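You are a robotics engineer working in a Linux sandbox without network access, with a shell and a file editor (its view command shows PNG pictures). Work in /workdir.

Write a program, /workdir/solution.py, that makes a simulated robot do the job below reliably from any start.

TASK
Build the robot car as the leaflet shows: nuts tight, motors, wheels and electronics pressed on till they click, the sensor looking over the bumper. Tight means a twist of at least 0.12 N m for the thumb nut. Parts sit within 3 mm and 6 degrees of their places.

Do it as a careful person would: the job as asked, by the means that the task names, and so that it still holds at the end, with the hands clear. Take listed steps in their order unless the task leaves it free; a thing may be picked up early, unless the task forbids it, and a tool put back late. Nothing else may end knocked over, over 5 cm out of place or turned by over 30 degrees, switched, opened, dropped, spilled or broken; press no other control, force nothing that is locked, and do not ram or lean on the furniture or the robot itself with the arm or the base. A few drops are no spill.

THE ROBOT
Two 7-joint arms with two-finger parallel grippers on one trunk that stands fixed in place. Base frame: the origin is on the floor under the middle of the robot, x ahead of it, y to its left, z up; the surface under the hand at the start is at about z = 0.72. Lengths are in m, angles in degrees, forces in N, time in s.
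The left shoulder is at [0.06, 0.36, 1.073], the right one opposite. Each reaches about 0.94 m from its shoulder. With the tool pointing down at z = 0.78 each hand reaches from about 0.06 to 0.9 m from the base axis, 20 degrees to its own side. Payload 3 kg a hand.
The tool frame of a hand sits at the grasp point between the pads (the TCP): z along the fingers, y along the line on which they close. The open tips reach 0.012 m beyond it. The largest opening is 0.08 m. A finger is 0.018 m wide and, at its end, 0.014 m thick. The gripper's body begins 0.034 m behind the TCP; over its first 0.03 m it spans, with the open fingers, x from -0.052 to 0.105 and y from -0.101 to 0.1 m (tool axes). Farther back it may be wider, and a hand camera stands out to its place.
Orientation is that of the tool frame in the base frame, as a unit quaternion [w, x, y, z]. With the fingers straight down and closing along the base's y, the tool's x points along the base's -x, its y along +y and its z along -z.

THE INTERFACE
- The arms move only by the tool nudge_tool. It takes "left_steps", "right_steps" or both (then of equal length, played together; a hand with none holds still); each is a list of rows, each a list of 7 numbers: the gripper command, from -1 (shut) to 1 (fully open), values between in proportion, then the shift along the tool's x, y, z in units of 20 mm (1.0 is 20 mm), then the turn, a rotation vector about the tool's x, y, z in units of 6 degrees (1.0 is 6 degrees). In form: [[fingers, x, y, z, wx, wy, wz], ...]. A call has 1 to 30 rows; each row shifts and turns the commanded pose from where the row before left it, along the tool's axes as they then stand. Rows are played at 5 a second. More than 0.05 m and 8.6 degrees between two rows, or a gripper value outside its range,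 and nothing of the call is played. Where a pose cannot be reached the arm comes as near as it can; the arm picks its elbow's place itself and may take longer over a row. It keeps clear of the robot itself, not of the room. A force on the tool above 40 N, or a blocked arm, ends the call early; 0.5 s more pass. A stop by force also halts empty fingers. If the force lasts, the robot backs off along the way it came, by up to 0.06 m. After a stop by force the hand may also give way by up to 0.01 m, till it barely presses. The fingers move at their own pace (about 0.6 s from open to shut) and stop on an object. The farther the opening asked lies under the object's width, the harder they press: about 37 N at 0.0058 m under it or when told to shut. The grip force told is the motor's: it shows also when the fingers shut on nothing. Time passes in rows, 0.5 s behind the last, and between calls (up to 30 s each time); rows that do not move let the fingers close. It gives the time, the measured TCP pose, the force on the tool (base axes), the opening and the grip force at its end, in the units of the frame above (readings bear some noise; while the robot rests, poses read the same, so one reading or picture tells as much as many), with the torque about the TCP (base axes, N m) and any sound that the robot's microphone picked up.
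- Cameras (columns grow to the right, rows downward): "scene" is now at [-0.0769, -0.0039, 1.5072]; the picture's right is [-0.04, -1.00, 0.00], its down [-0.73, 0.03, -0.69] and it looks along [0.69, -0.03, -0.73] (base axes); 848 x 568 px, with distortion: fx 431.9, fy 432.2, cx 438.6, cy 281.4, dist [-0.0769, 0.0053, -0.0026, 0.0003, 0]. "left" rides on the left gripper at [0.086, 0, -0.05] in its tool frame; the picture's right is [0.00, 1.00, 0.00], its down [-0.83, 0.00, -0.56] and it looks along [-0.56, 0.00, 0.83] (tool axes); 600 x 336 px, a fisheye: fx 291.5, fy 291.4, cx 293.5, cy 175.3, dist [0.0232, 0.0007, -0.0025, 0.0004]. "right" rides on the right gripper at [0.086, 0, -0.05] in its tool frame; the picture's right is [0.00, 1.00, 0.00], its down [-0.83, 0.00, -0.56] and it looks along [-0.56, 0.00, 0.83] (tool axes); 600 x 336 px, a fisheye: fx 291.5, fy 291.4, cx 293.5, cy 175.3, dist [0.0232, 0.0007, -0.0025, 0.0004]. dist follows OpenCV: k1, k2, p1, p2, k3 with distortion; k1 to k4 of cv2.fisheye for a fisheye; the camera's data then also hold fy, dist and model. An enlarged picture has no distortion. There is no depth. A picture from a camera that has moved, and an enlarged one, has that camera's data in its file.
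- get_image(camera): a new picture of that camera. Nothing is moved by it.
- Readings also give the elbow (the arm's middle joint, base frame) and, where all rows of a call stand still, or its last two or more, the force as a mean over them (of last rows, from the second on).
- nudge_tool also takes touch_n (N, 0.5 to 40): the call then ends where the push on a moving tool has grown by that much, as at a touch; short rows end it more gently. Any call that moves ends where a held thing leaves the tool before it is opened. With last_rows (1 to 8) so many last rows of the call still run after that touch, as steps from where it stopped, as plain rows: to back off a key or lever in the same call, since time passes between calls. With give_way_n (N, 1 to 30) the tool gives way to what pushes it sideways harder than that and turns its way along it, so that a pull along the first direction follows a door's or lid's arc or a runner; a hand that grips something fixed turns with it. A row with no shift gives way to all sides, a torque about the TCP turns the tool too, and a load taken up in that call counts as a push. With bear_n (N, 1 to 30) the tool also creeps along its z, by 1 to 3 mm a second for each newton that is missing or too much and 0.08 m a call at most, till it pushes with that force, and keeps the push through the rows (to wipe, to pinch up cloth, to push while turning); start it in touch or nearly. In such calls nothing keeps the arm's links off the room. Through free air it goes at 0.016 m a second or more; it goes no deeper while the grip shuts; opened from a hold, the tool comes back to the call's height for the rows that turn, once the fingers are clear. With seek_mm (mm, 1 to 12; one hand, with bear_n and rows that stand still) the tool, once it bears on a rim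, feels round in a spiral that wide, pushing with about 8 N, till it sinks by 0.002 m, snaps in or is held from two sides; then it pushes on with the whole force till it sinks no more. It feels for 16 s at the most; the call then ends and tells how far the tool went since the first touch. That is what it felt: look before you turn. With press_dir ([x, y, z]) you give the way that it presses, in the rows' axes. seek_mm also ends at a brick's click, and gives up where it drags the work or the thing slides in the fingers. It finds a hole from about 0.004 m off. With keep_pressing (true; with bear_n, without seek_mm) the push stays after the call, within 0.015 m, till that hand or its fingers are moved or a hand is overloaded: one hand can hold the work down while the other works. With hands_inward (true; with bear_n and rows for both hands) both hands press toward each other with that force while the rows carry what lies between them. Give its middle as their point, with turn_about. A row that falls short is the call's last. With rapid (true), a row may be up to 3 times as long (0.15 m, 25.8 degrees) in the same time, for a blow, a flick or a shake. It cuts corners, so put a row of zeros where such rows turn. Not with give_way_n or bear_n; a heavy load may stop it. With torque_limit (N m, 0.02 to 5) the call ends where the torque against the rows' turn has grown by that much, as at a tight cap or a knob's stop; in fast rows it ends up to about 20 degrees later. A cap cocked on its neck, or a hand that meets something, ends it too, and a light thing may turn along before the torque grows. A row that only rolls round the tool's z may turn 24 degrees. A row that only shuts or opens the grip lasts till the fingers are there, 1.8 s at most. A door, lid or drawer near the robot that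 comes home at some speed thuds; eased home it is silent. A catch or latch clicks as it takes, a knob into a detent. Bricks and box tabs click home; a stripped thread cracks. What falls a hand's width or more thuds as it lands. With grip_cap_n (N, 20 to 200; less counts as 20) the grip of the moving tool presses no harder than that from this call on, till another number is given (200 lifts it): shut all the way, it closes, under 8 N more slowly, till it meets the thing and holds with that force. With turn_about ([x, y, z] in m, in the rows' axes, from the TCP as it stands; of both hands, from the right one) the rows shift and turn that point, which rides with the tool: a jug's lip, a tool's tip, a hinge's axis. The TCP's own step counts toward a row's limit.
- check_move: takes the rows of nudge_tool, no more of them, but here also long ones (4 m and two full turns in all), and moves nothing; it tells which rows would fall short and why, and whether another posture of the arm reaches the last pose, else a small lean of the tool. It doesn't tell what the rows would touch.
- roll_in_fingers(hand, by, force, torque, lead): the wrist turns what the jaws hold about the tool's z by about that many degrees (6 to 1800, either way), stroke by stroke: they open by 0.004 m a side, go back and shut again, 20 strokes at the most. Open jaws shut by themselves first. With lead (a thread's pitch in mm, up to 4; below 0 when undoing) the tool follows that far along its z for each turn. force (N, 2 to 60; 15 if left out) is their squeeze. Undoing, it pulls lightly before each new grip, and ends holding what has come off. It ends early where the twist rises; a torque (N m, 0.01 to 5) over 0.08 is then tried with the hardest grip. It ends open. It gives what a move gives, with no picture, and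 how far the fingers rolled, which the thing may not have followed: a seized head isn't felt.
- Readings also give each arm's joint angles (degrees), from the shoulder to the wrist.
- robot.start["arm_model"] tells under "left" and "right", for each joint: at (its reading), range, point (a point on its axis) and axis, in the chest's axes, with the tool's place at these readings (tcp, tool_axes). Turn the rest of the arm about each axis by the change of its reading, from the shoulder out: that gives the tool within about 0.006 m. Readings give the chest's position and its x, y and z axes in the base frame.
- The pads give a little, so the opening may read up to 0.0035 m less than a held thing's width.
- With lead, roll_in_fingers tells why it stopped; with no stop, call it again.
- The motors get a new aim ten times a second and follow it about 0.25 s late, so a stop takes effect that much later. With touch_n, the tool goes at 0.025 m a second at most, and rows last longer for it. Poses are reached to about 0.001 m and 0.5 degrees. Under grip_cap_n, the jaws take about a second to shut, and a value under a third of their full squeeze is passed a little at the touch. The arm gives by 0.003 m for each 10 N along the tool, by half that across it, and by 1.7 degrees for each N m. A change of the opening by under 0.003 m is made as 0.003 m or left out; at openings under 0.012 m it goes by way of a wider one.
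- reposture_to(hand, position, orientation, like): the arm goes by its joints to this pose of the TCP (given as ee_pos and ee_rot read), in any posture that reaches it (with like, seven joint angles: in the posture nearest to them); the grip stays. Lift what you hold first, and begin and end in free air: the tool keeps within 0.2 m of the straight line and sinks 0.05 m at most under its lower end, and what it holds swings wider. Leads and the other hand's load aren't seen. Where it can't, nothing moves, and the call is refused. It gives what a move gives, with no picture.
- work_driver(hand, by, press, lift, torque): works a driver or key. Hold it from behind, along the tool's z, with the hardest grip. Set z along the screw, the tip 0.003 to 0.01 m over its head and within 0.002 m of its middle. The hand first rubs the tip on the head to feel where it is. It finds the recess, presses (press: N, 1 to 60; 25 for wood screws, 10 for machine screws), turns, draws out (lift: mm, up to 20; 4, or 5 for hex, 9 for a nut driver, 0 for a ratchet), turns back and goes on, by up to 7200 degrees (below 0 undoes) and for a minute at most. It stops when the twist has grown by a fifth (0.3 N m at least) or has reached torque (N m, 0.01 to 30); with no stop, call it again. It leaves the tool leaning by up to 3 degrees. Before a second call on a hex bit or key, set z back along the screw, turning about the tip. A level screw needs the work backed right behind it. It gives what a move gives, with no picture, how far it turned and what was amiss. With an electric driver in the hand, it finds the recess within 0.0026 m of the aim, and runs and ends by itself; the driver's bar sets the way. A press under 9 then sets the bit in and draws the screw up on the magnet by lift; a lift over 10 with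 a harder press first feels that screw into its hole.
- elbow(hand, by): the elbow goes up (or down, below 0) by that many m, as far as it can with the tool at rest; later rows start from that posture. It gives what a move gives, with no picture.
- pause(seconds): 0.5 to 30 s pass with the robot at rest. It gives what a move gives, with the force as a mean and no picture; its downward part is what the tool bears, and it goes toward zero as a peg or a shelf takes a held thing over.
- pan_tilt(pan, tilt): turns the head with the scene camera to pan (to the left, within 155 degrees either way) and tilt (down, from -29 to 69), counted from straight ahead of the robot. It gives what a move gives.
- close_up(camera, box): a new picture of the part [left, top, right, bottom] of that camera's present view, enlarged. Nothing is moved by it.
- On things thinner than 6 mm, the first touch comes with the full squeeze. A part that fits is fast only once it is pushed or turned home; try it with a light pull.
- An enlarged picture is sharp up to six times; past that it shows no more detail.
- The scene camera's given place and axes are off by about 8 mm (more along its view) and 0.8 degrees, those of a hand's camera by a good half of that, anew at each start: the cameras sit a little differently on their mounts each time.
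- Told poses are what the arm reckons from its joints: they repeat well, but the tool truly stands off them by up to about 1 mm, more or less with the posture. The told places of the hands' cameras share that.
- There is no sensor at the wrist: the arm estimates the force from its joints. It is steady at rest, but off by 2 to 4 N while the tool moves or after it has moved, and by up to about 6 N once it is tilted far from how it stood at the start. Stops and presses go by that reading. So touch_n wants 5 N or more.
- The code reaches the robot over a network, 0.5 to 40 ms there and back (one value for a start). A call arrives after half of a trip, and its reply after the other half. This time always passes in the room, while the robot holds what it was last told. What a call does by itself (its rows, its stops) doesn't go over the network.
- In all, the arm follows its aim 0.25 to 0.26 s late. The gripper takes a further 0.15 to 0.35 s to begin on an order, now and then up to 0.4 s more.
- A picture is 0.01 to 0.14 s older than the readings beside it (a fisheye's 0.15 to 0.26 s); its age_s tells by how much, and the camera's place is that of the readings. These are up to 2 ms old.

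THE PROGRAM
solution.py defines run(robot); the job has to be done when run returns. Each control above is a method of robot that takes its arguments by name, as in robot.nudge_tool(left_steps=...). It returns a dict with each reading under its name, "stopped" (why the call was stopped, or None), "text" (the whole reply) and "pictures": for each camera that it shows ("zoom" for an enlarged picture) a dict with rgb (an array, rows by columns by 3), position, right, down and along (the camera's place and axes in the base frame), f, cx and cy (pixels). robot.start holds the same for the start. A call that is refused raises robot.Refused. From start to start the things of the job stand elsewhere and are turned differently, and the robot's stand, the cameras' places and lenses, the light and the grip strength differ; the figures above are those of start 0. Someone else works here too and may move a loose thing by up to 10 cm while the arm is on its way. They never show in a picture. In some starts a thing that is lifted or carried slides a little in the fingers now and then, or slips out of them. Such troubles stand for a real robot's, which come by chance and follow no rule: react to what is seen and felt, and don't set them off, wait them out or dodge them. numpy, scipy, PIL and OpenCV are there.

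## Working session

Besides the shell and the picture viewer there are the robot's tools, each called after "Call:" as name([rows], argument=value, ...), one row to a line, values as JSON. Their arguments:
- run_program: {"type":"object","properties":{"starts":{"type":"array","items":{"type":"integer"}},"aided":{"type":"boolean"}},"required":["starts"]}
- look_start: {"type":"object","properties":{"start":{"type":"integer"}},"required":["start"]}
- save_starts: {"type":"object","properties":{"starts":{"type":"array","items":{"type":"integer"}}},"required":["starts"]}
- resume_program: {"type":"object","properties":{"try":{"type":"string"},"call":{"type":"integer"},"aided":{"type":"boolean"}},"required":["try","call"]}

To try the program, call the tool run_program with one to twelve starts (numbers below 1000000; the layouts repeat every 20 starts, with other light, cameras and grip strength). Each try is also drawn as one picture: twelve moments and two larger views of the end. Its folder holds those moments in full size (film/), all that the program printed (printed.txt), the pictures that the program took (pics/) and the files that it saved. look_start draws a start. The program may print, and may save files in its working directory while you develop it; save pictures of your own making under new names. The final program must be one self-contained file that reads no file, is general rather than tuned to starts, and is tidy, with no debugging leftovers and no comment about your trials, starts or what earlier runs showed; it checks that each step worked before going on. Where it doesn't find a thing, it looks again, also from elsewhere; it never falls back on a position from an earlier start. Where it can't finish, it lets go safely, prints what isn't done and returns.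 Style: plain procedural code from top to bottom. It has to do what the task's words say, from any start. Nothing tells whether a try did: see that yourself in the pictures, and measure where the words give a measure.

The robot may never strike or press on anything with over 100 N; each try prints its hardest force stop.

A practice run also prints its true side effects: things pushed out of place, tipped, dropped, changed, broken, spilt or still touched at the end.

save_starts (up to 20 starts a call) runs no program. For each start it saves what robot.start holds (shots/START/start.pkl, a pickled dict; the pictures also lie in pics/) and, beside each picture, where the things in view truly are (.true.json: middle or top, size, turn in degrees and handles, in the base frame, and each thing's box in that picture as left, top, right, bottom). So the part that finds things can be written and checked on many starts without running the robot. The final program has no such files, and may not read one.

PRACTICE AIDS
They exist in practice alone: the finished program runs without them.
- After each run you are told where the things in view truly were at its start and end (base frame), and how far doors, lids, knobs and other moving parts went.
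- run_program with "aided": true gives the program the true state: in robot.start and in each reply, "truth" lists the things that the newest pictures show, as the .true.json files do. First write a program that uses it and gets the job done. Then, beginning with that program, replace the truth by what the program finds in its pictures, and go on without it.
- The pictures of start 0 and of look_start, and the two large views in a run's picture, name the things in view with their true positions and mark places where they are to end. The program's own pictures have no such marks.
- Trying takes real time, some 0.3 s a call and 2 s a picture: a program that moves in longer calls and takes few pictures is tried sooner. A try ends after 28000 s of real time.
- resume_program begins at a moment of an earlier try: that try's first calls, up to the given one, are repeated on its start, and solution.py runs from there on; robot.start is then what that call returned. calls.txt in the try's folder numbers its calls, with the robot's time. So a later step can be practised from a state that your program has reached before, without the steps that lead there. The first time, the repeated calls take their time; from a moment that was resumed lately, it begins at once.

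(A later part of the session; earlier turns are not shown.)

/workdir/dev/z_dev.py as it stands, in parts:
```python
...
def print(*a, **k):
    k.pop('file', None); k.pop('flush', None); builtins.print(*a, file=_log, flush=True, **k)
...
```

```bash
cd /workdir; grep -n "40 N" runs/043_start1016/log.txt | cut -c1-200; n=$(grep -n "40 N" runs/043_start1016/log.txt | head -1 | cut -d: -f1); sed -n $((n-45)),$((n+25))p runs/043_start1016/log.txt | cut -c1-170
```

```text
269:   #438 nudge {} [-73.08  11.87  42.  ] F[-4.5  0.8  1.3] M[0.01, -0.38, 0.06] w17.3 g10.6 stopped in row 9: the force on the tool passed its limit at 40 N (the readings are from after the stop); 
      s#393 n3 [-0.1 -1.   5.5 -0.  -0.  35.6] J[ 11.3  31.   10.  116.6  -9.5  33.1 -13.2] F[-1. -1. -2.] w23.0
      s#394 n3 [ 0.2  0.1  6.5 -0.  -0.  36.1] J[ 11.2  30.9  10.1 116.5  -9.5  33.2 -13.6] F[-0. -2. -1.] w23.0
      s#395 n24 [ 0.1  0.3  6.4 -0.1  0.1 36.4] J[ 11.1  31.   10.3 116.4  -9.8  33.3 -13.7] F[-2. -2. -2.] w22.7
      s#396 n3 [ 0.  -0.2  5.3 -0.1  0.1 35.8] J[ 11.2  31.1  10.1 116.5  -9.7  33.1 -13.1] F[-1. -1.  0.] w22.7
      s#397 n24 [-0.4 -0.3  5.7  0.1 -0.  36.2] J[ 10.7  31.   10.5 116.6  -9.6  33.  -13.8] F[-0. -1. -1.] w22.7
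      s#398 n3 [ 0.9  0.   4.7 -0.1  0.2 35.7] J[ 11.2  31.3  10.1 116.2  -9.8  33.4 -13. ] F[-0. -1.  0.] w22.7
      s#399 n3 [-0.3  0.3  4.7 -0.1  0.2 35.7] J[ 11.3  31.2  10.1 116.4  -9.8  33.3 -12.9] F[ 0. -0. -1.] w22.7
      s#400 n24 [-0.9  0.6  4.8 -0.2 -0.1 36.1] J[ 11.3  31.   10.2 116.8 -10.1  32.7 -13. ] F[-2. -2. -1.] w22.7
      s#401 n3 [ 0.5 -0.8  5.   0.1  0.1 35.9] J[ 10.9  31.2  10.4 116.3  -9.6  33.4 -13.5] F[-2. -2.  0.] w22.7
      s#402 n3 [-0.3  0.6  4.8  0.1  0.1 35.9] J[ 11.   31.2  10.4 116.3  -9.6  33.3 -13.3] F[-1. -3. -0.] w22.7
      s#403 n3 [ 0.2 -0.8  4.5 -0.2 -0.4 35.9] J[ 11.2  31.2  10.  116.6 -10.1  32.6 -13. ] F[-1. -2.  0.] w23.0
      s#404 n3 [-0.3  0.5  4.7 -0.   0.1 35.9] J[ 11.1  31.2  10.3 116.4  -9.7  33.2 -13.2] F[ 0. -3.  1.] w22.7
      s#405 n24 [ 0.   0.   4.7  0.1 -0.  36.3] J[ 10.8  31.2  10.5 116.4  -9.8  33.1 -13.6] F[-1.  0.  1.] w23.0
      s#406 n3 [ 0.1  0.2  4.6 -0.  -0.  35.8] J[ 11.   31.3  10.3 116.4  -9.9  33.  -13. ] F[-0. -0.  2.] w23.0
      s#407 n24 [-1.8 -2.   3.3 -0.4  0.2 35.8] J[ 11.2  31.1  10.1 116.8 -10.2  33.  -12.8] F[-6. -3.  2.] w23.0
      s#408 n3 [-1.4 -1.4  3.3 -0.3  0.2 35.4] J[ 11.1  31.2  10.2 116.5  -9.9  33.3 -12.7] F[-10.  -8.   3.] w23.0
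      s#409 n3 [ 3.4  3.6  4.6  0.2  0.  36.5] J[ 10.9  31.8  10.6 115.5  -9.7  33.5 -13.8] F[-0. -0.  0.] w23.0
      s#410 n3 [-0.3  0.   4.4 -0.1 -0.5 36.1] J[ 11.1  31.1  10.2 116.9 -10.   32.2 -13.2] F[2. 1. 1.] w23.0
      s#411 n3 [-0.2  0.   4.3 -0.  -0.2 36.1] J[ 10.9  31.2  10.4 116.6  -9.8  32.7 -13.4] F[1. 1. 4.] w23.0
      s#412 n24 [-2.2 -1.7  2.2 -0.3  0.6 36.2] J[ 11.   31.3  10.3 116.5 -10.1  33.5 -13.4] F[-4. -4. -0.] w23.0
      s#413 n3 [-1.2 -1.6  2.1  0.2  0.1 35.4] J[ 10.8  31.4  10.4 116.6  -9.6  32.8 -13. ] F[-10.  -6.   0.] w23.0
      s#414 n3 [-0.9 -1.3  2.3 -0.1  0.3 35.7] J[ 11.1  31.5  10.2 116.3  -9.9  33.3 -12.9] F[-13.  -9.   0.] w23.0
      s#415 n3 [-0.2 -0.5  2.9 -0.3  0.2 36.1] J[ 11.2  31.5  10.2 116.2 -10.1  33.2 -13. ] F[-16. -10.  -0.] w23.0
      s#416 n24 [ 3.5  5.   4.9  0.1 -0.8 37. ] J[ 11.2  31.6  10.5 115.9 -10.   32.4 -13.9] F[-2. -1. -1.] w23.0
      s#417 n3 [ 0.9 -0.1  4.5 -0.1 -0.4 35.7] J[ 11.2  31.2  10.1 116.5  -9.8  32.6 -13. ] F[-0.  3.  2.] w22.7
      s#418 n3 [ 0.9 -0.1  4.3 -0.4  0.1 35.8] J[ 11.4  31.3   9.9 116.2 -10.1  33.2 -12.9] F[0. 3. 4.] w22.7
      s#419 n3 [ 0.7  0.   4.1 -0.4 -0.1 35.9] J[ 11.4  31.3   9.9 116.3 -10.1  32.9 -12.9] F[1. 2. 8.] w23.0
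      s#420 n3 [ 0.6 -0.1  4.1  0.1 -0.4 36. ] J[ 10.9  31.3  10.4 116.6  -9.6  32.5 -13.5] F[ 3.  0. 10.] w23.0
      s#421 n24 [-2.5 -0.3 -1.6  0.6  0.3 36.5] J[ 10.5  31.8  10.7 116.7  -9.4  32.5 -14.3] F[-1. -2. -0.] w23.0
      s#422 n3 [-1.1 -0.4  0.2  0.1  0.5 35.8] J[ 11.1  31.7  10.2 116.2  -9.6  33.2 -13.2] F[-4. -1. -2.] w23.0
      s#423 n3 [-0.2  0.2  2.7 -0.   0.5 35.8] J[ 11.2  31.5  10.2 116.1  -9.6  33.5 -13.2] F[-6. -2. -2.] w23.0
      s#424 n3 [-0.5  0.2  2.1  0.1 -0.4 35.7] J[ 11.1  31.4  10.2 116.7  -9.7  32.2 -13. ] F[-6. -2. -1.] w23.0
      s#425 n24 [-1.2 -3.5  2.8 -0.5 -0.1 36.1] J[ 11.2  31.1   9.9 116.9 -10.4  32.5 -12.9] F[-9. -6.  2.] w23.0
      s#426 n3 [-0.6 -1.8  2.2 -0.5  0.1 35.4] J[ 11.4  31.4   9.8 116.4 -10.2  33.1 -12.3] F[-14. -11.   5.] w23.0
      s#427 n3 [-0.4  0.2  1.2 -0.   0.2 35.8] J[ 11.1  31.7  10.2 116.2  -9.9  33.1 -13. ] F[-15. -14.   6.] w23.0
      s#428 n24 [-0.6  0.5  0.7  0.2  0.  36.4] J[ 10.9  31.7  10.5 116.4 -10.   32.5 -13.6] F[-15. -12.   4.] w22.7
      s#429 n3 [-0.3  0.7  0.5  0.1 -0.1 35.7] J[ 11.2  31.7  10.2 116.3  -9.9  32.6 -12.9] F[-15. -10.   4.] w22.7
      s#430 n3 [-0.4  0.8  0.6 -0.3  0.3 36.1] J[ 11.3  31.8  10.1 116.  -10.2  33.3 -12.9] F[-14.  -8.   1.] w22.3
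      s#431 n3 [-0.2  0.7  0.7  0.2  0.1 35.9] J[ 10.9  31.7  10.4 116.2  -9.7  32.8 -13.3] F[-14.  -6.   1.] w22.3
      s#432 n3 [ 0.   0.4  1.   0.1 -0.2 36.4] J[ 10.9  31.6  10.4 116.5  -9.9  32.4 -13.6] F[-15.  -4.  -1.] w22.0
      s#433 n24 [ 4.9  1.8  3.9 -0.2 -0.8 36.2] J[ 11.3  31.7  10.1 115.8 -10.2  32.3 -13.1] F[ 1. -0.  3.] w23.4
      s#434 n3 [ 1.9  0.8  4.1  0.  -0.7 36.2] J[ 11.1  31.4  10.2 116.4 -10.1  32.2 -13.3] F[4. 3. 6.] w23.4
      s#435 n3 [ 1.8  1.   3.8 -0.3 -0.7 36.1] J[ 11.4  31.4  10.  116.5 -10.3  32.2 -12.9] F[ 7.  3. 13.] w23.8
      s#436 n3 [ 1.7  1.   3.8 -0.4 -0.3 36.3] J[ 11.3  31.5  10.1 116.1 -10.2  32.9 -13.2] F[11.  3. 17.] w23.8
      s#437 n3 [ 1.5  0.8  3.7 -0.2 -0.1 36.3] J[ 11.2  31.5  10.2 116.2 -10.1  32.9 -13.4] F[14.  6. 19.] w23.8
   #438 nudge {} [-73.08  11.87  42.  ] F[-4.5  0.8  1.3] M[0.01, -0.38, 0.06] w17.3 g10.6 stopped in row 9: the force on the tool passed its limit at 40 N (the readings 
      s#438 n24 [-8.  -6.5 -2.4 -0.2  1.5 35. ] J[ 11.1  31.2   9.9 117.4  -9.7  33.5 -12.5] F[-4.  1.  1.] w17.3
      s#439 n3 [-1.1 -2.1 -0.1 -0.   0.3 35.6] J[ 11.   31.6  10.1 116.5  -9.8  32.8 -13. ] F[-7. -6.  0.] w23.0
      s#440 n3 [-0.9 -2.  -0.2 -0.1 -0.  36. ] J[ 11.   31.6  10.1 116.6 -10.   32.4 -13.3] F[-10. -10.   2.] w23.0
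      s#441 n3 [-1.1 -1.3 -0.4 -0.1  0.2 35.7] J[ 11.2  31.8  10.1 116.3 -10.   32.9 -13. ] F[-11. -12.   1.] w23.0
      s#442 n3 [-0.6 -0.9 -0.3 -0.2  0.5 35.6] J[ 11.3  31.9  10.  116.1  -9.9  33.2 -12.8] F[-13. -14.   1.] w23.0
      s#443 n3 [ 1.5  3.   0.9  0.  -0.2 26.6] J[ 13.2  31.8   8.4 115.9  -8.3  32.6  -4.7] F[-6. -6. -2.] w16.9
   #444 nudge {'torque_limit': 0.22} [-60.89  20.08  44.9 ] F[-0.7 -4.  -1. ] M[0.28, -0.12, 0.18] w16.6 g35.3 stopped in row 8: the torque grew by the amount asked; the 
      s#444 n10 [ 4.2  1.7  0.5 -0.2 -0.7  0.9] J[ 18.5  31.7   3.  115.8  -4.   31.9  18.1] F[-1. -4. -1.] w16.6
      s#445 n3 [ 4.5  2.7  2.7 -0.2 -0.7  1.5] J[ 18.4  31.5   3.2 115.8  -4.   32.2  17.6] F[-0. -3. -1.] w22.7
      s#446 n7 [-1.3 -1.3  0.1 -0.   0.6 35.7] J[ 11.1  31.7  10.1 116.3  -9.8  33.2 -13. ] F[-3. -4.  0.] w22.7
      s#447 n3 [-1.  -1.3 -0.1 -0.  -0.1 35.9] J[ 11.1  31.6  10.1 116.7 -10.   32.2 -13.1] F[-5. -6. -0.] w22.3
      s#448 n3 [-0.7 -0.9  0.  -0.1 -0.1 35.6] J[ 11.2  31.7  10.  116.5 -10.   32.5 -12.7] F[-8. -9.  1.] w22.7
      s#449 n3 [-0.7 -0.8  0.2 -0.4  0.7 36.1] J[ 11.3  31.8  10.  116.  -10.2  33.5 -13.1] F[ -8. -10.  -0.] w22.7
      s#450 n3 [ 1.7  2.1  1.  -0.2 -0.  26.9] J[ 13.2  31.8   8.3 115.8  -8.5  32.9  -4.8] F[-5. -5. -1.] w16.9
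   #451 nudge {'torque_limit': 0.22} [-61.89  20.48  45.3 ] F[-1.4 -3.2 -1.4] M[0.12, -0.33, -0.08] w16.9 g34.7 stopped in row 4: the torque grew by the amount asked; the
      s#451 n10 [ 3.2  2.1  0.9  0.2 -0.3 17.9] J[ 14.6  31.7   6.9 115.9  -6.5  32.3   2.6] F[-1. -3. -1.] w16.9
      s#452 n3 [ 3.   2.5  1.2  0.2 -0.3 18.6] J[ 14.5  31.7   7.  115.9  -6.6  32.3   2. ] F[-1. -1. -0.] w23.0
  measure nut [ 0.38  0.82  0.74 -0.13  0.22  0.  ] [0.57, 0.36]
== state 14 at call 457 t=1066.1
  measure chassis [ 0.33  0.98  0.07  0.03 -0.04  0.18] [0.69, 0.68]
  measure nut [ 0.54  0.34  0.79 -0.09  0.07  0.  ] [0.67, 0.67]
   #466 nudge {'touch_n': 9} [-145.3   -77.99  -11.5 ] F[-1.6 -0.7  1.4] M[0.21, -0.34, 0.1] w28.1 g0.0 
  held nut [-0.44 -0.33 -0.26  0.17  0.04  0.02] [0.63] w16.9 
  took nut right facing 60 tilt 0 at [ 0.  0. 15.] stretch 420
   #473 nudge {} [-52.55  -4.37 -10.63  -0.2   -0.03   0.01] F[-1.5 -1.9 -2.1] M[0.21, -0.23, -0.01] w0.0 g27.8 stopped in row 14: the held thing left the tool; the comma
```

```bash
cd /workdir; sed -n 1,303p src/a_shapes.py
```

```text
"""Builds the robot car of the leaflet.

Every part is a small model of convex pieces. The head camera finds the parts by colour and outline, the hand cameras
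measure them by fitting the models' edges, and a planner picks a grip that can be reached and touches nothing else.
Lengths are in mm and angles in degrees; a pose is a 4 x 4 matrix. In each part's own axes z is up and -x is the
car's front.
"""
import contextlib
import itertools

import cv2
import numpy as np
from numpy.linalg import inv, norm
from scipy.optimize import least_squares
from scipy.spatial import ConvexHull
from scipy.spatial.transform import Rotation

HANDS = ("left", "right")
SIDE = {"left": 1, "right": -1}
UP = np.array([0.0, 0.0, 1.0])
MAT = (-160, 160, -305, 305)  # the mat's edges in its own x and y
MAT_RIM = 5.0  # how far the board under the mat stands out
LEAFLET_FOOT = 180.0  # in the mat's x; the leaflet leans back from there
LEAFLET_SLOPE = 0.42
TABLE = 720.0
PLATE_OVER_MAT = 28.0
MAT_OVER_TABLE = 20.0
OVER_LOOSE_PARTS = 36.0  # the least height over the mat at which a part is carried
CLEARANCE = 126.0  # the height over the mat at which the fingertips travel

# What is known of the robot and the table at present; filled by run().
now = {}


class Trouble(Exception):
    """A step did not go as it should, and is worth another try."""


class Defeat(Exception):
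    """The job cannot be finished."""


# ---------------------------------------------------------------- poses

def frame(shift=(0, 0, 0), turn=(0, 0, 0)):
    pose = np.eye(4)
    pose[:3, :3] = Rotation.from_rotvec(turn, degrees=True).as_matrix()
    pose[:3, 3] = shift
    return pose


def about(axis, angle):
    return frame(turn=np.eye(3)["xyz".index(axis)] * angle)


def apply(pose, points):
    return np.asarray(points, float) @ pose[:3, :3].T + pose[:3, 3]


def turn_of(pose):
    return Rotation.from_matrix(pose[:3, :3]).as_rotvec(degrees=True)


def placed(pose, position):
    pose = pose.copy()
    pose[:3, 3] = position
    return pose


def stepped(pose, step):
    """The pose shifted by step[:3] and turned by step[3:] about its own origin, both in the outer axes."""
    return placed(frame(turn=step[3:]) @ pose, pose[:3, 3] + step[:3])


def step_between(start, end):
    return np.r_[end[:3, 3] - start[:3, 3], turn_of(end @ inv(start))]


def levelled(pose, height):
    """The pose upright and at that height."""
    return frame(np.r_[pose[:2, 3], height], UP * np.degrees(np.arctan2(pose[1, 0], pose[0, 0])))


def lifted(pose, height):
    return frame(UP * height) @ pose


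def lean_of(pose):
    return np.degrees(np.arccos(np.clip(pose[2, 2], -1, 1)))


DOWN = about("y", 180)


# ---------------------------------------------------------------- shapes

def outline(u0, u1, v0, v1, radius=0.0):
    if not radius:
        return np.array([[u0, v0], [u1, v0], [u1, v1], [u0, v1]], float)
    corners = ((u1 - radius, v1 - radius), (u0 + radius, v1 - radius), (u0 + radius, v0 + radius),
               (u1 - radius, v0 + radius))
    angles = [np.radians(np.linspace(0, 90, 6) + 90 * k) for k in range(4)]
    return np.vstack([corner + radius * np.c_[np.cos(a), np.sin(a)] for corner, a in zip(corners, angles)])


def circle(u, v, radius):
    angles = np.linspace(0, 2 * np.pi, 32 if radius > 4 else 16, endpoint=False)
    return np.c_[u + radius * np.cos(angles), v + radius * np.sin(angles)]


def level(flat, height, axis=2):
    return np.insert(np.asarray(flat, float), axis, height, axis=1)


def prism(flat, low, high, axis=2):
    return np.r_[level(flat, low, axis), level(flat, high, axis)]


def box(x0, x1, y0, y1, z0, z1, radius=0.0):
    return prism(outline(x0, x1, y0, y1, radius), z0, z1)


def bevelled(x0, x1, y0, y1, z0, z1, radius):
    ways = np.array([way for way in itertools.product((-1, 0, 1), repeat=3) if any(way)])
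    core = box(x0 + radius, x1 - radius, y0 + radius, y1 - radius, z0 + radius, z1 - radius)
    return np.vstack(core[:, None] + radius * ways / norm(ways, axis=1)[:, None])


def rod(u, v, profile, axis=2):
    return np.vstack([level(circle(u, v, radius), height, axis) for height, radius in profile])


def pocket(x0, x1, y0, y1, z0, z1):
    """Four walls with a lead-in at the top."""
    walls = []
    for axis, ends, span in ((1, (x0, x1), (y0, y1)), (0, (y0, y1), (x0, x1))):
        for end, inward in zip(ends, (1, -1)):
            section = [(end, z0), (end + 2 * inward, z0), (end + 2 * inward, z1 - 2.5), (end + 0.8 * inward, z1),
                       (end, z1)]
            walls.append(("soft", prism(section, *span, axis)))
    return walls


def mark(flat, height, axis=2, facing=1):
    return "mark", level(flat, height, axis), np.eye(3)[axis] * facing


def build(pieces):
    """Edges and solids of a shape. A 'hard' piece shows its creases, a 'soft' one only its silhouette, a 'plain' one
    shows nothing and only hides, and a 'mark' is a flat outline."""
    edges, solids, corners, wires = [], [], [], []
    for style, points, *facing in pieces:
        if style == "mark":
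            edges += [(*a, *b, *facing[0], *facing[0], 1) for a, b in zip(points, np.roll(points, -1, 0))]
            wires.append(points)
            continue
        hull = ConvexHull(points)
        planes = hull.equations
        solids.append(np.unique(planes.round(5), axis=0))
        corners.append(points[hull.vertices])
        for face, k in itertools.product(range(len(planes)), range(3)):
            other = hull.neighbors[face, k]
            bend = planes[face, :3] @ planes[other, :3]
            if other > face and bend < 0.99995:
                a, b = points[np.delete(hull.simplices[face], k)]
                wires.append(np.linspace(a, b, int(norm(b - a) / 4) + 2))
                if style != "plain":
                    edges.append((*a, *b, *planes[face, :3], *planes[other, :3], style == "hard" and bend < 0.6))
    edges = np.array(edges, float).reshape(-1, 13)
    points = np.unique(np.vstack(wires).round(2), axis=0)
    middle = (points.min(0) + points.max(0)) / 2
    return dict(a=edges[:, :3], b=edges[:, 3:6], faces=(edges[:, 6:9], edges[:, 9:12]), crease=edges[:, 12] > 0,
                solids=solids, corners=corners, points=points, middle=middle,
                radius=norm(points - middle, axis=1).max())


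def combined(members):
    """One shape out of several, each given with its pose."""
    def stacked(pick):
        return np.vstack([pick(shape, pose) for shape, pose in members])

    whole = {key: stacked(lambda shape, pose: apply(pose, shape[key])) for key in ("a", "b", "points")}
    return dict(whole, faces=[stacked(lambda shape, pose: shape["faces"][k] @ pose[:3, :3].T) for k in (0, 1)],
                crease=np.concatenate([shape["crease"] for shape, _ in members]), middle=np.zeros(3),
                solids=[planes @ inv(pose) for shape, pose in members for planes in shape["solids"]],
                radius=norm(whole["points"], axis=1).max())


STUDS = [(x, y) for x in (78, -66) for y in (19, -19)]
STUD_TOP = 37.4


def chassis_shape():
    pieces = [("hard", box(-96, 96, -50, 50, -3.5, 0, 8.3)), mark(circle(-60, 0, 2.7), 0), mark(circle(36, 0, 2.7), 0)]
    pieces += pocket(-53, -10.7, -36.7, 36.7, 0, 5.5)
    for x, y in STUDS:
        pieces += [("soft", rod(x, y, [(27.5, 2.5), (35.65, 2.5), (STUD_TOP, 1.4)])),
                   ("plain", rod(x, y, [(0, 2.3), (27.5, 2.3)])), mark(circle(x, y, 1.4), STUD_TOP + 0.01)]
    for y in (38, -38):
        pieces += pocket(14.5, 81, y - 11.85, y + 11.85, 0, 5.6) + [mark(outline(24, 60, y - 7.5, y + 7.5), 0)]
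    pieces += [("soft", rod(-88, y, [(0, 2.45), (6.8, 2.45), (8.8, 1.45)])) for y in (32, -32)]
    return build(pieces)


def motor_shape(side):
    def can(x0, x1, radius, half):
        angles = np.linspace(-1, 1, 7) * np.arcsin(half / radius)
        arc = radius * np.c_[np.sin(angles), np.cos(angles)]
        return "soft", prism(np.r_[arc, -arc] + (0, 11.1), x0, x1, 0)

    shaft = [(side * y, radius) for y, radius in ((13.3, 2.75), (20.8, 2.75), (22.6, 1.75))]
    return build([("soft", prism(outline(-30.5, 5.9, 0, 22.2, 2.6), -9.45, 9.45, 1)),
                  can(5.9, 17.6, 11.1, 8.76), can(17.6, 30.75, 10, 7.74),
                  ("soft", rod(-19.5, 11.1, [(side * 9.45, 4.2), (side * 13.3, 4.2)], 1)),
                  ("soft", rod(-19.5, 11.1, shaft, 1)), mark(outline(-14, -1, -9.45, 9.45), 22.3)]
                 + [mark(outline(-14, -1, 3, 22.2), 9.55 * s, 1, s) for s in (1, -1)])


def wheel_shape():
    """The hub's bore is on the side of -y."""
    half = [(12.25, 29.7), (11.75, 30.75), (7.95, 32.6)]
    return build([("soft", rod(0, 0, half + [(0, 33.1)] + [(-y, r) for y, r in half], 1))]
                 + [mark(circle(0, 0, radius), 12.8, 1) for radius in (24.8, 22.9)]
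                 + [mark(circle(0, 0, radius), -12.8, 1, -1) for radius in (24.8, 21.6, 5.9, 2.8)])


def battery_shape():
    rings = [level(outline(-18.7 + k, 18.7 - k, k, 19.3 - k, 9.6 - k), y, 1)
             for y, k in ((-33.9, 1.2), (-32.7, 0), (32.7, 0), (33.9, 1.2))]
    return build([("soft", np.vstack(rings)), mark(outline(-8.5, 8.5, -22, 22), 19.35)])


def deck_shape():
    pieces = [("hard", box(-84, 84, -28, 28, 0, 3.4, 6))] + pocket(-48.8, -22.2, -8.42, 8.42, 3.4, 10)
    for s in (1, -1):
        pieces += [("soft", box(-55, 55, s * 25.7, s * 28, 3.4, 9.4))]
        pieces += [mark(circle(x, s * 19, 2.83), 3.4) for x in (-72, 72)]
        for x in (0, 52):
            pieces += [("hard", rod(x, s * 19, [(3.4, 2.95), (12.25, 2.95)])),
                       ("soft", rod(x, s * 19, [(12.25, 1.47), (15.7, 1.47), (17.2, 0.7)]))]
    return build(pieces)


def servo_shape():
    return build([("soft", bevelled(-11.58, 11.58, -6, 6, 0, 22.3, 0.88)),
                  ("soft", bevelled(-15.8, 15.8, -6, 6, 15.46, 18.1, 0.5)),
                  ("hard", rod(-5.5, 0, [(22.3, 5.9), (26, 5.9)])), ("soft", rod(1.15, 0, [(22.3, 2.7), (26, 2.7)])),
                  ("soft", rod(-5.5, 0, [(26, 2.35), (30.1, 2.35), (31.2, 1.48)]))])


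def board_shape():
    return build([("hard", box(-30, 30, -24, 24, 0, 1.6, 3)), ("soft", box(-19.3, 19.3, 19.3, 23.75, 1.6, 10)),
                  ("soft", box(-14.25, 14.25, -23.75, -19.3, 1.6, 10)), ("soft", box(22.8, 30.15, -4.4, 4.4, 1.6, 4.8)),
                  mark(outline(-3, 9, -6, 6), 2.9), mark(circle(14, -11, 2.4), 7.6)]
                 + [mark(circle(x, y, 1.75), 1.6) for x in (26, -26) for y in (19, -19)])


def shield_shape():
    return build([("hard", box(-26, 26, -24, 24, 8.2, 9.86, 2.5)), ("soft", box(-17.7, 17.7, 20.2, 22.7, 9.86, 16.2)),
                  ("soft", box(-12.6, 12.6, -22.7, -20.2, 9.86, 16.2)), ("soft", box(-5, 13, -10, 10, 9.86, 18.7)),
                  ("hard", box(-24.9, -16.9, -21, 21, 9.86, 18.9)), ("plain", box(-17, 17, 21.1, 21.8, 0, 8.2)),
                  ("plain", box(-12, 12, -21.8, -21.1, 0, 8.2))]
                 + [mark(circle(-20.9, y, 1.9), 19) for y in np.arange(-17.5, 18, 7)])


def sensor_shape():
    pieces = [("hard", box(-10, 10.2, -13, 13, 1, 6.3, 3)), ("plain", box(-9, 9, -12, 12, 0, 1)),
              ("hard", box(-0.25, 1.1, -22.2, 22.2, 8.3, 28.9)),
              ("hard", prism(outline(-23.4, 23.4, 7.8, 29.6, 1), 1.1, 4.9, 0))]
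    for y in (13, -13):
        pieces += [("soft", rod(y, 18.6, [(-12.2, 8), (-0.25, 8)], 0)), mark(circle(y, 18.6, 6.4), -12.21, 0, -1)]
    return build(pieces)


def spacer_shape():
    return build([("soft", rod(0, 0, [(0, 5.95), (0.3, 6.1), (25.7, 6.1), (26, 5.95)]))]
                 + [mark(circle(0, 0, radius), 13 + s * z, 2, s) for radius, z in ((5.95, 13), (3.65, 13), (2.65, 12.2))
                    for s in (1, -1)])


def nut_shape():
    return build([("hard", rod(0, 0, [(1.7, 8.75), (10.6, 8.75)])), ("hard", rod(0, 0, [(0, 6.3), (1.7, 6.3)])),
                  mark(circle(0, 0, 2.65), 10.6), mark(circle(0, 0, 2.65), 0, 2, -1)])


def finger_shape():
    """The finger on the side of +y, with its pad at y = 0."""
    return build([("plain", box(-9, 9, 0, 14.2, -6.1, 12)), ("plain", box(-10.5, 10.5, 11, 26, -34, -22)),
                  ("plain", np.r_[level(outline(-9, 9, 8.5, 14.2), -6.1), level(outline(-10.5, 10.5, 18, 26), -22)])])


SHAPES = {
    "chassis": chassis_shape(), "red motor": motor_shape(1), "blue motor": motor_shape(-1), "wheel": wheel_shape(),
    "bumper": build([("hard", box(-6.5, 6.5, -45.9, 45.9, 0, 13.8, 5.2))]
                    + [mark(circle(0, y, 2.94), 13.8) for y in (32, -32)]),
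    "battery": battery_shape(), "spacer": spacer_shape(), "deck": deck_shape(),
    "nut": nut_shape(), "servo": servo_shape(), "board": board_shape(), "shield": shield_shape(),
    "sensor": sensor_shape(), "finger": finger_shape(),
    "palm": build([("plain", box(-25, 25, -101, 101, -110, -34)), ("plain", box(-52, -25, -18, 18, -85, -42)),
                   ("plain", box(25, 106, -15, 15, -95, -45)), ("plain", box(-50, 50, -50, 50, -230, -110))]),
    "cradle": build([("plain", box(-26, 26, -20, 20, -33, -18))]),
    "block": build([("plain", box(-22, 22, -17, 17, -7.4, 0))]), "peg": build([("plain", rod(0, 0, [(0, 2), (9, 2)]))]),
}
```

```bash
cd /workdir; for r in runs/042_start*; do echo $r; awk '/== state 15/,/== state 16/' $r/log.txt | cut -c1-200; done; ls runs/043_start1016/ov | tail -30
```

```text
runs/042_start1000
== state 15 at call 664 t=1535.5
  measure deck [-0.09  0.32  0.27 -0.09 -0.05 -0.43] [0.59, 0.59]
  measure servo [ 0.07  0.17  0.04 -0.06  0.34 -0.1 ] [0.63, 0.52]
   #674 nudge {'touch_n': 9} [-81.1  285.09  -6.7 ] F[-0.  -0.7 -0.2] M[0.05, 0.03, -0.01] w22.6 g0.0 
  held servo [ 0.54  0.18 -0.55  0.07  0.62 -0.09] [0.48] w11.3 
  took servo left facing -0 tilt 0 at [ 0.  0. 21.] stretch 481
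  held servo [ 0.12  0.08 -0.16 -0.1  -0.2  -0.04] [0.43] w11.3 
   #682 nudge {'touch_n': 8} [ 1.15 -0.07  7.72  0.01  0.03  0.01] F[-0.1 -1.4 -0.3] M[0.0, -0.05, 0.07] w11.3 g42.9 stopped in row 5: touch
   #683 nudge {'bear_n': 5} [ 0.87  0.03  7.62  0.01 -0.31  0.01] F[-0.3 -0.3  4.6] M[0.05, -0.1, 0.08] w11.3 g42.9 
   #684 nudge {'bear_n': 8, 'seek_mm': 4} [-2.33 -0.22  2.02 -0.68  0.26  0.01] F[-0.2  0.1  6.1] M[0.01, 0.17, -0.08] w11.3 g42.8 the left tool went since the first touch: [-0.003, -0.0001, -0.0055] 
   #685 nudge {'bear_n': 16} [-1.15 -0.72  1.82 -0.68  0.03  0.13] F[-3.   3.5 14.1] M[0.07, 0.22, -0.06] w11.3 g42.6 
   #686 nudge {'bear_n': 20} [-1.53 -0.38  0.72 -0.56  0.26  0.13] F[-4.5  5.1 19. ] M[0.22, 0.4, -0.07] w11.3 g43.3 heard: snap
   #687 nudge {'bear_n': 5} [-1.58 -0.38  0.72 -0.56  0.38  0.13] F[-0.7  1.1  6.3] M[0.13, 0.25, -0.06] w11.3 g42.8 
  measure servo [-0.86  0.15  0.71 -0.01  0.03 -0.41] [0.63, 0.49]
== state 16 at call 693 t=1595.3
runs/042_start1005
== state 15 at call 729 t=1706.2
  measure deck [-0.32  1.64  0.1  -0.   -0.17  0.03] [0.57, 0.56]
  measure servo [-1.25  0.18  1.23 -0.13  0.22  0.21] [0.64, 0.55]
   #739 nudge {'touch_n': 9} [-82.42 285.52  -6.7 ] F[-1.8  0.3 -0.9] M[-0.06, -0.27, 0.06] w22.3 g0.1 
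  held servo [ 0.52  0.34  0.15 -0.29  0.74  0.1 ] [0.46] w11.6 
  took servo left facing -0 tilt 0 at [ 0.  0. 21.] stretch 432
  held servo [-0.22  0.02 -0.08 -0.15 -0.25 -0.1 ] [0.37] w11.6 
   #748 nudge {'touch_n': 8} [ 1.19 -0.92  8.46  0.1  -0.14  0.09] F[-2.1  0.8 -0.7] M[-0.2, -0.18, -0.01] w11.6 g34.8 stopped in row 4: touch
   #749 nudge {'bear_n': 5} [ 0.98 -0.72  8.36  0.1  -0.37  0.09] F[-3.2  1.8  4.6] M[-0.2, -0.18, 0.02] w11.6 g34.7 
   #750 nudge {'bear_n': 8, 'seek_mm': 4} [-2.21 -0.45  2.76 -0.24 -0.14 -0.48] F[-2.1  1.8  6. ] M[-0.09, -0.12, -0.02] w11.6 g35.3 the left tool went since the first touch: [-0.0031, 0.0005, -0.0055
   #751 nudge {'bear_n': 16} [-1.56 -0.59  2.26 -0.35 -0.25 -0.37] F[-6.4  4.2 14.4] M[0.02, -0.08, 0.01] w11.6 g34.9 
   #752 nudge {'bear_n': 20} [-1.45 -0.55  1.46 -0.24 -0.02 -0.37] F[-8.   5.7 19.2] M[0.06, -0.01, 0.0] w11.6 g35.2 heard: snap
   #753 nudge {'bear_n': 5} [-1.39 -0.55  1.46 -0.24  0.09 -0.37] F[-3.3  1.6  6.2] M[-0.04, -0.11, 0.0] w11.6 g35.5 
  measure servo [-1.2   1.24  1.23 -0.01  0.01 -0.39] [0.61, 0.5]
== state 16 at call 759 t=1768.9
runs/042_start1006
== state 15 at call 720 t=1635.1
  measure deck [ 0.31 -0.22  0.66 -0.04 -0.07 -0.37] [0.58, 0.6]
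  measure servo [-0.27  0.44  1.18 -0.03  0.16  0.46] [0.62, 0.53]
   #730 nudge {'touch_n': 9} [-81.76 285.35  -5.9 ] F[-1.3  1.1  0.2] M[-0.34, -0.26, 0.21] w22.5 g0.0 
  held servo [ 0.36 -0.02  0.03  0.24  0.62 -0.03] [0.43] w11.3 
  took servo left facing -0 tilt 0 at [ 0.  0. 21.] stretch 320
  held servo [ 0.07  0.02 -0.01  0.11 -0.   -0.  ] [0.36] w11.3 
   #737 nudge {'touch_n': 8} [-0.67 -0.18  2.47  0.04  0.06  0.13] F[-1.6 -0.1  1. ] M[-0.22, -0.16, 0.13] w11.3 g37.1 stopped in row 7: touch
   #738 nudge {'bear_n': 5} [-0.57 -0.28  2.37  0.04  0.06  0.13] F[-2.4  0.6  4.7] M[-0.22, -0.13, 0.13] w11.3 g37.7 
   #739 nudge {'bear_n': 16} [-0.63 -0.68  2.17  0.04 -0.05  0.12] F[-5.9  2.9 14.9] M[-0.2, -0.09, 0.14] w11.3 g37.3 
   #740 nudge {'bear_n': 20} [-0.95 -0.62  0.97 -0.08  0.29  0.12] F[-7.4  4.  19. ] M[-0.28, 0.0, 0.09] w11.3 g36.6 heard: snap
   #741 nudge {'bear_n': 5} [-0.95 -0.62  0.97 -0.08  0.29  0.12] F[-2.8  1.6  5.7] M[-0.36, -0.1, 0.08] w11.3 g36.8 
  measure servo [ 0.22 -0.14  1.4  -0.11  0.05  0.07] [0.59, 0.5]
== state 16 at call 747 t=1691.2
runs/042_start1016
== state 15 at call 705 t=1620.3
  measure deck [ 0.43 -0.65  0.03 -0.01 -0.22 -0.79] [0.58, 0.54]
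  measure servo [ 0.07  1.01  0.2  -0.19  0.31 -0.14] [0.62, 0.5]
   #714 nudge {'touch_n': 9} [-81.14 285.    -6.6 ] F[-1.4 -1.4 -0.3] M[0.21, -0.21, -0.04] w23.0 g0.1 
  held servo [ 0.24  0.02 -0.67 -0.06  0.54  0.12] [0.46] w11.5 
  took servo right facing -0 tilt 0 at [ 0.  0. 21.] stretch 648
  held servo [ 0.57 -0.23 -0.22  0.27  0.38 -0.12] [0.38] w11.5 
   #722 nudge {'touch_n': 8} [-0.68  0.18  7.38  0.04 -0.13 -0.1 ] F[-0.6 -2.5 -2.1] M[0.32, -0.25, 0.04] w11.5 g34.8 stopped in row 4: touch
   #723 nudge {'bear_n': 5} [-0.78  0.28  7.18  0.04 -0.13 -0.1 ] F[-6.4 -3.3  4.9] M[0.3, -0.21, 0.0] w11.5 g35.0 
   #724 nudge {'bear_n': 8, 'seek_mm': 4} [-2.36 -0.32  3.18  0.61 -1.05  0.02] F[-2.  -1.4  6.1] M[0.2, -0.28, 0.08] w11.5 g34.9 the right tool went since the first touch: [-0.0019, -0.0009, -0.0041]
   #725 nudge {'bear_n': 16} [-2.04  0.02  1.78  0.73 -0.82  0.13] F[-5.6 -1.4 14. ] M[0.15, -0.16, 0.1] w11.5 g34.9 heard: snap
   #726 nudge {'bear_n': 5} [-2.04  0.02  1.78  0.73 -0.82  0.13] F[-2.5  0.2  5.7] M[0.19, -0.26, 0.09] w11.5 g35.5 
  measure servo [-0.85  0.09  1.35 -0.08  0.1  -0.51] [0.64, 0.53]
== state 16 at call 732 t=1674.7
0313_r_12.jpg
0368_r_12.jpg
0370_r_12.jpg
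0372_r_13.jpg
0374_r_13.jpg
0376_r_13.jpg
0378_r_13.jpg
0381_r_13.jpg
0383_r_13.jpg
0455_r_13.jpg
0457_r_13.jpg
0459_r_14.jpg
0461_r_14.jpg
0463_r_14.jpg
0465_r_14.jpg
0472_r_14.jpg
0476_s_14.jpg
0477_s_14.jpg
0478_s_14.jpg
0480_r_14.jpg
0482_r_14.jpg
0484_r_14.jpg
0486_r_14.jpg
0488_r_14.jpg
0490_r_14.jpg
0492_r_14.jpg
0495_r_14.jpg
0497_r_14.jpg
0579_r_14.jpg
0581_r_14.jpg
```

```bash
cd /workdir; ls runs/042_start1000/ov | grep _15; cat dev/sheet.py; python - <<'E'
import cv2,glob,numpy as np
fs=sorted(glob.glob('runs/042_start1000/ov/*_15.jpg'))
ims=[cv2.imread(f) for f in fs]
print([i.shape for i in ims])
E
```

```text
0667_l_15.jpg
0669_l_15.jpg
0671_l_15.jpg
0673_l_15.jpg
0676_l_15.jpg
0679_l_15.jpg
0691_l_15.jpg
0693_l_15.jpg
views_15_0667.pkl
import sys
from PIL import Image, ImageDraw
def sheet(files,out,cols=3,size=None):
    ims=[Image.open(f).convert('RGB') for f in files]
    if size: ims=[im.resize((size,int(im.height*size/im.width)),Image.LANCZOS) for im in ims]
    W=max(i.width for i in ims);H=max(i.height for i in ims)
    o=Image.new('RGB',(W*cols,H*((len(ims)+cols-1)//cols)))
    for i,im in enumerate(ims):
        o.paste(im,((i%cols)*W,(i//cols)*H))
        ImageDraw.Draw(o).text(((i%cols)*W+3,(i//cols)*H+3),'/'.join(files[i].split('/')[-3::2]) if files[i].count('/')>1 else files[i],fill=(255,255,0))
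    o.save(out)
if __name__=='__main__':
    sheet(sys.argv[4:],sys.argv[1],int(sys.argv[2]),int(sys.argv[3]) or None)
[(600, 600, 3), (600, 600, 3), (600, 600, 3), (600, 600, 3), (600, 600, 3), (600, 600, 3), (600, 600, 3), (600, 600, 3)]
```

```bash
cd /workdir; python dev/sheet.py /tmp/s.png 2 800 runs/042_start1000/ov/0667_l_15.jpg runs/042_start1000/ov/0669_l_15.jpg runs/042_start1000/ov/0679_l_15.jpg runs/042_start1000/ov/0693_l_15.jpg
```

```text
(no output)
```

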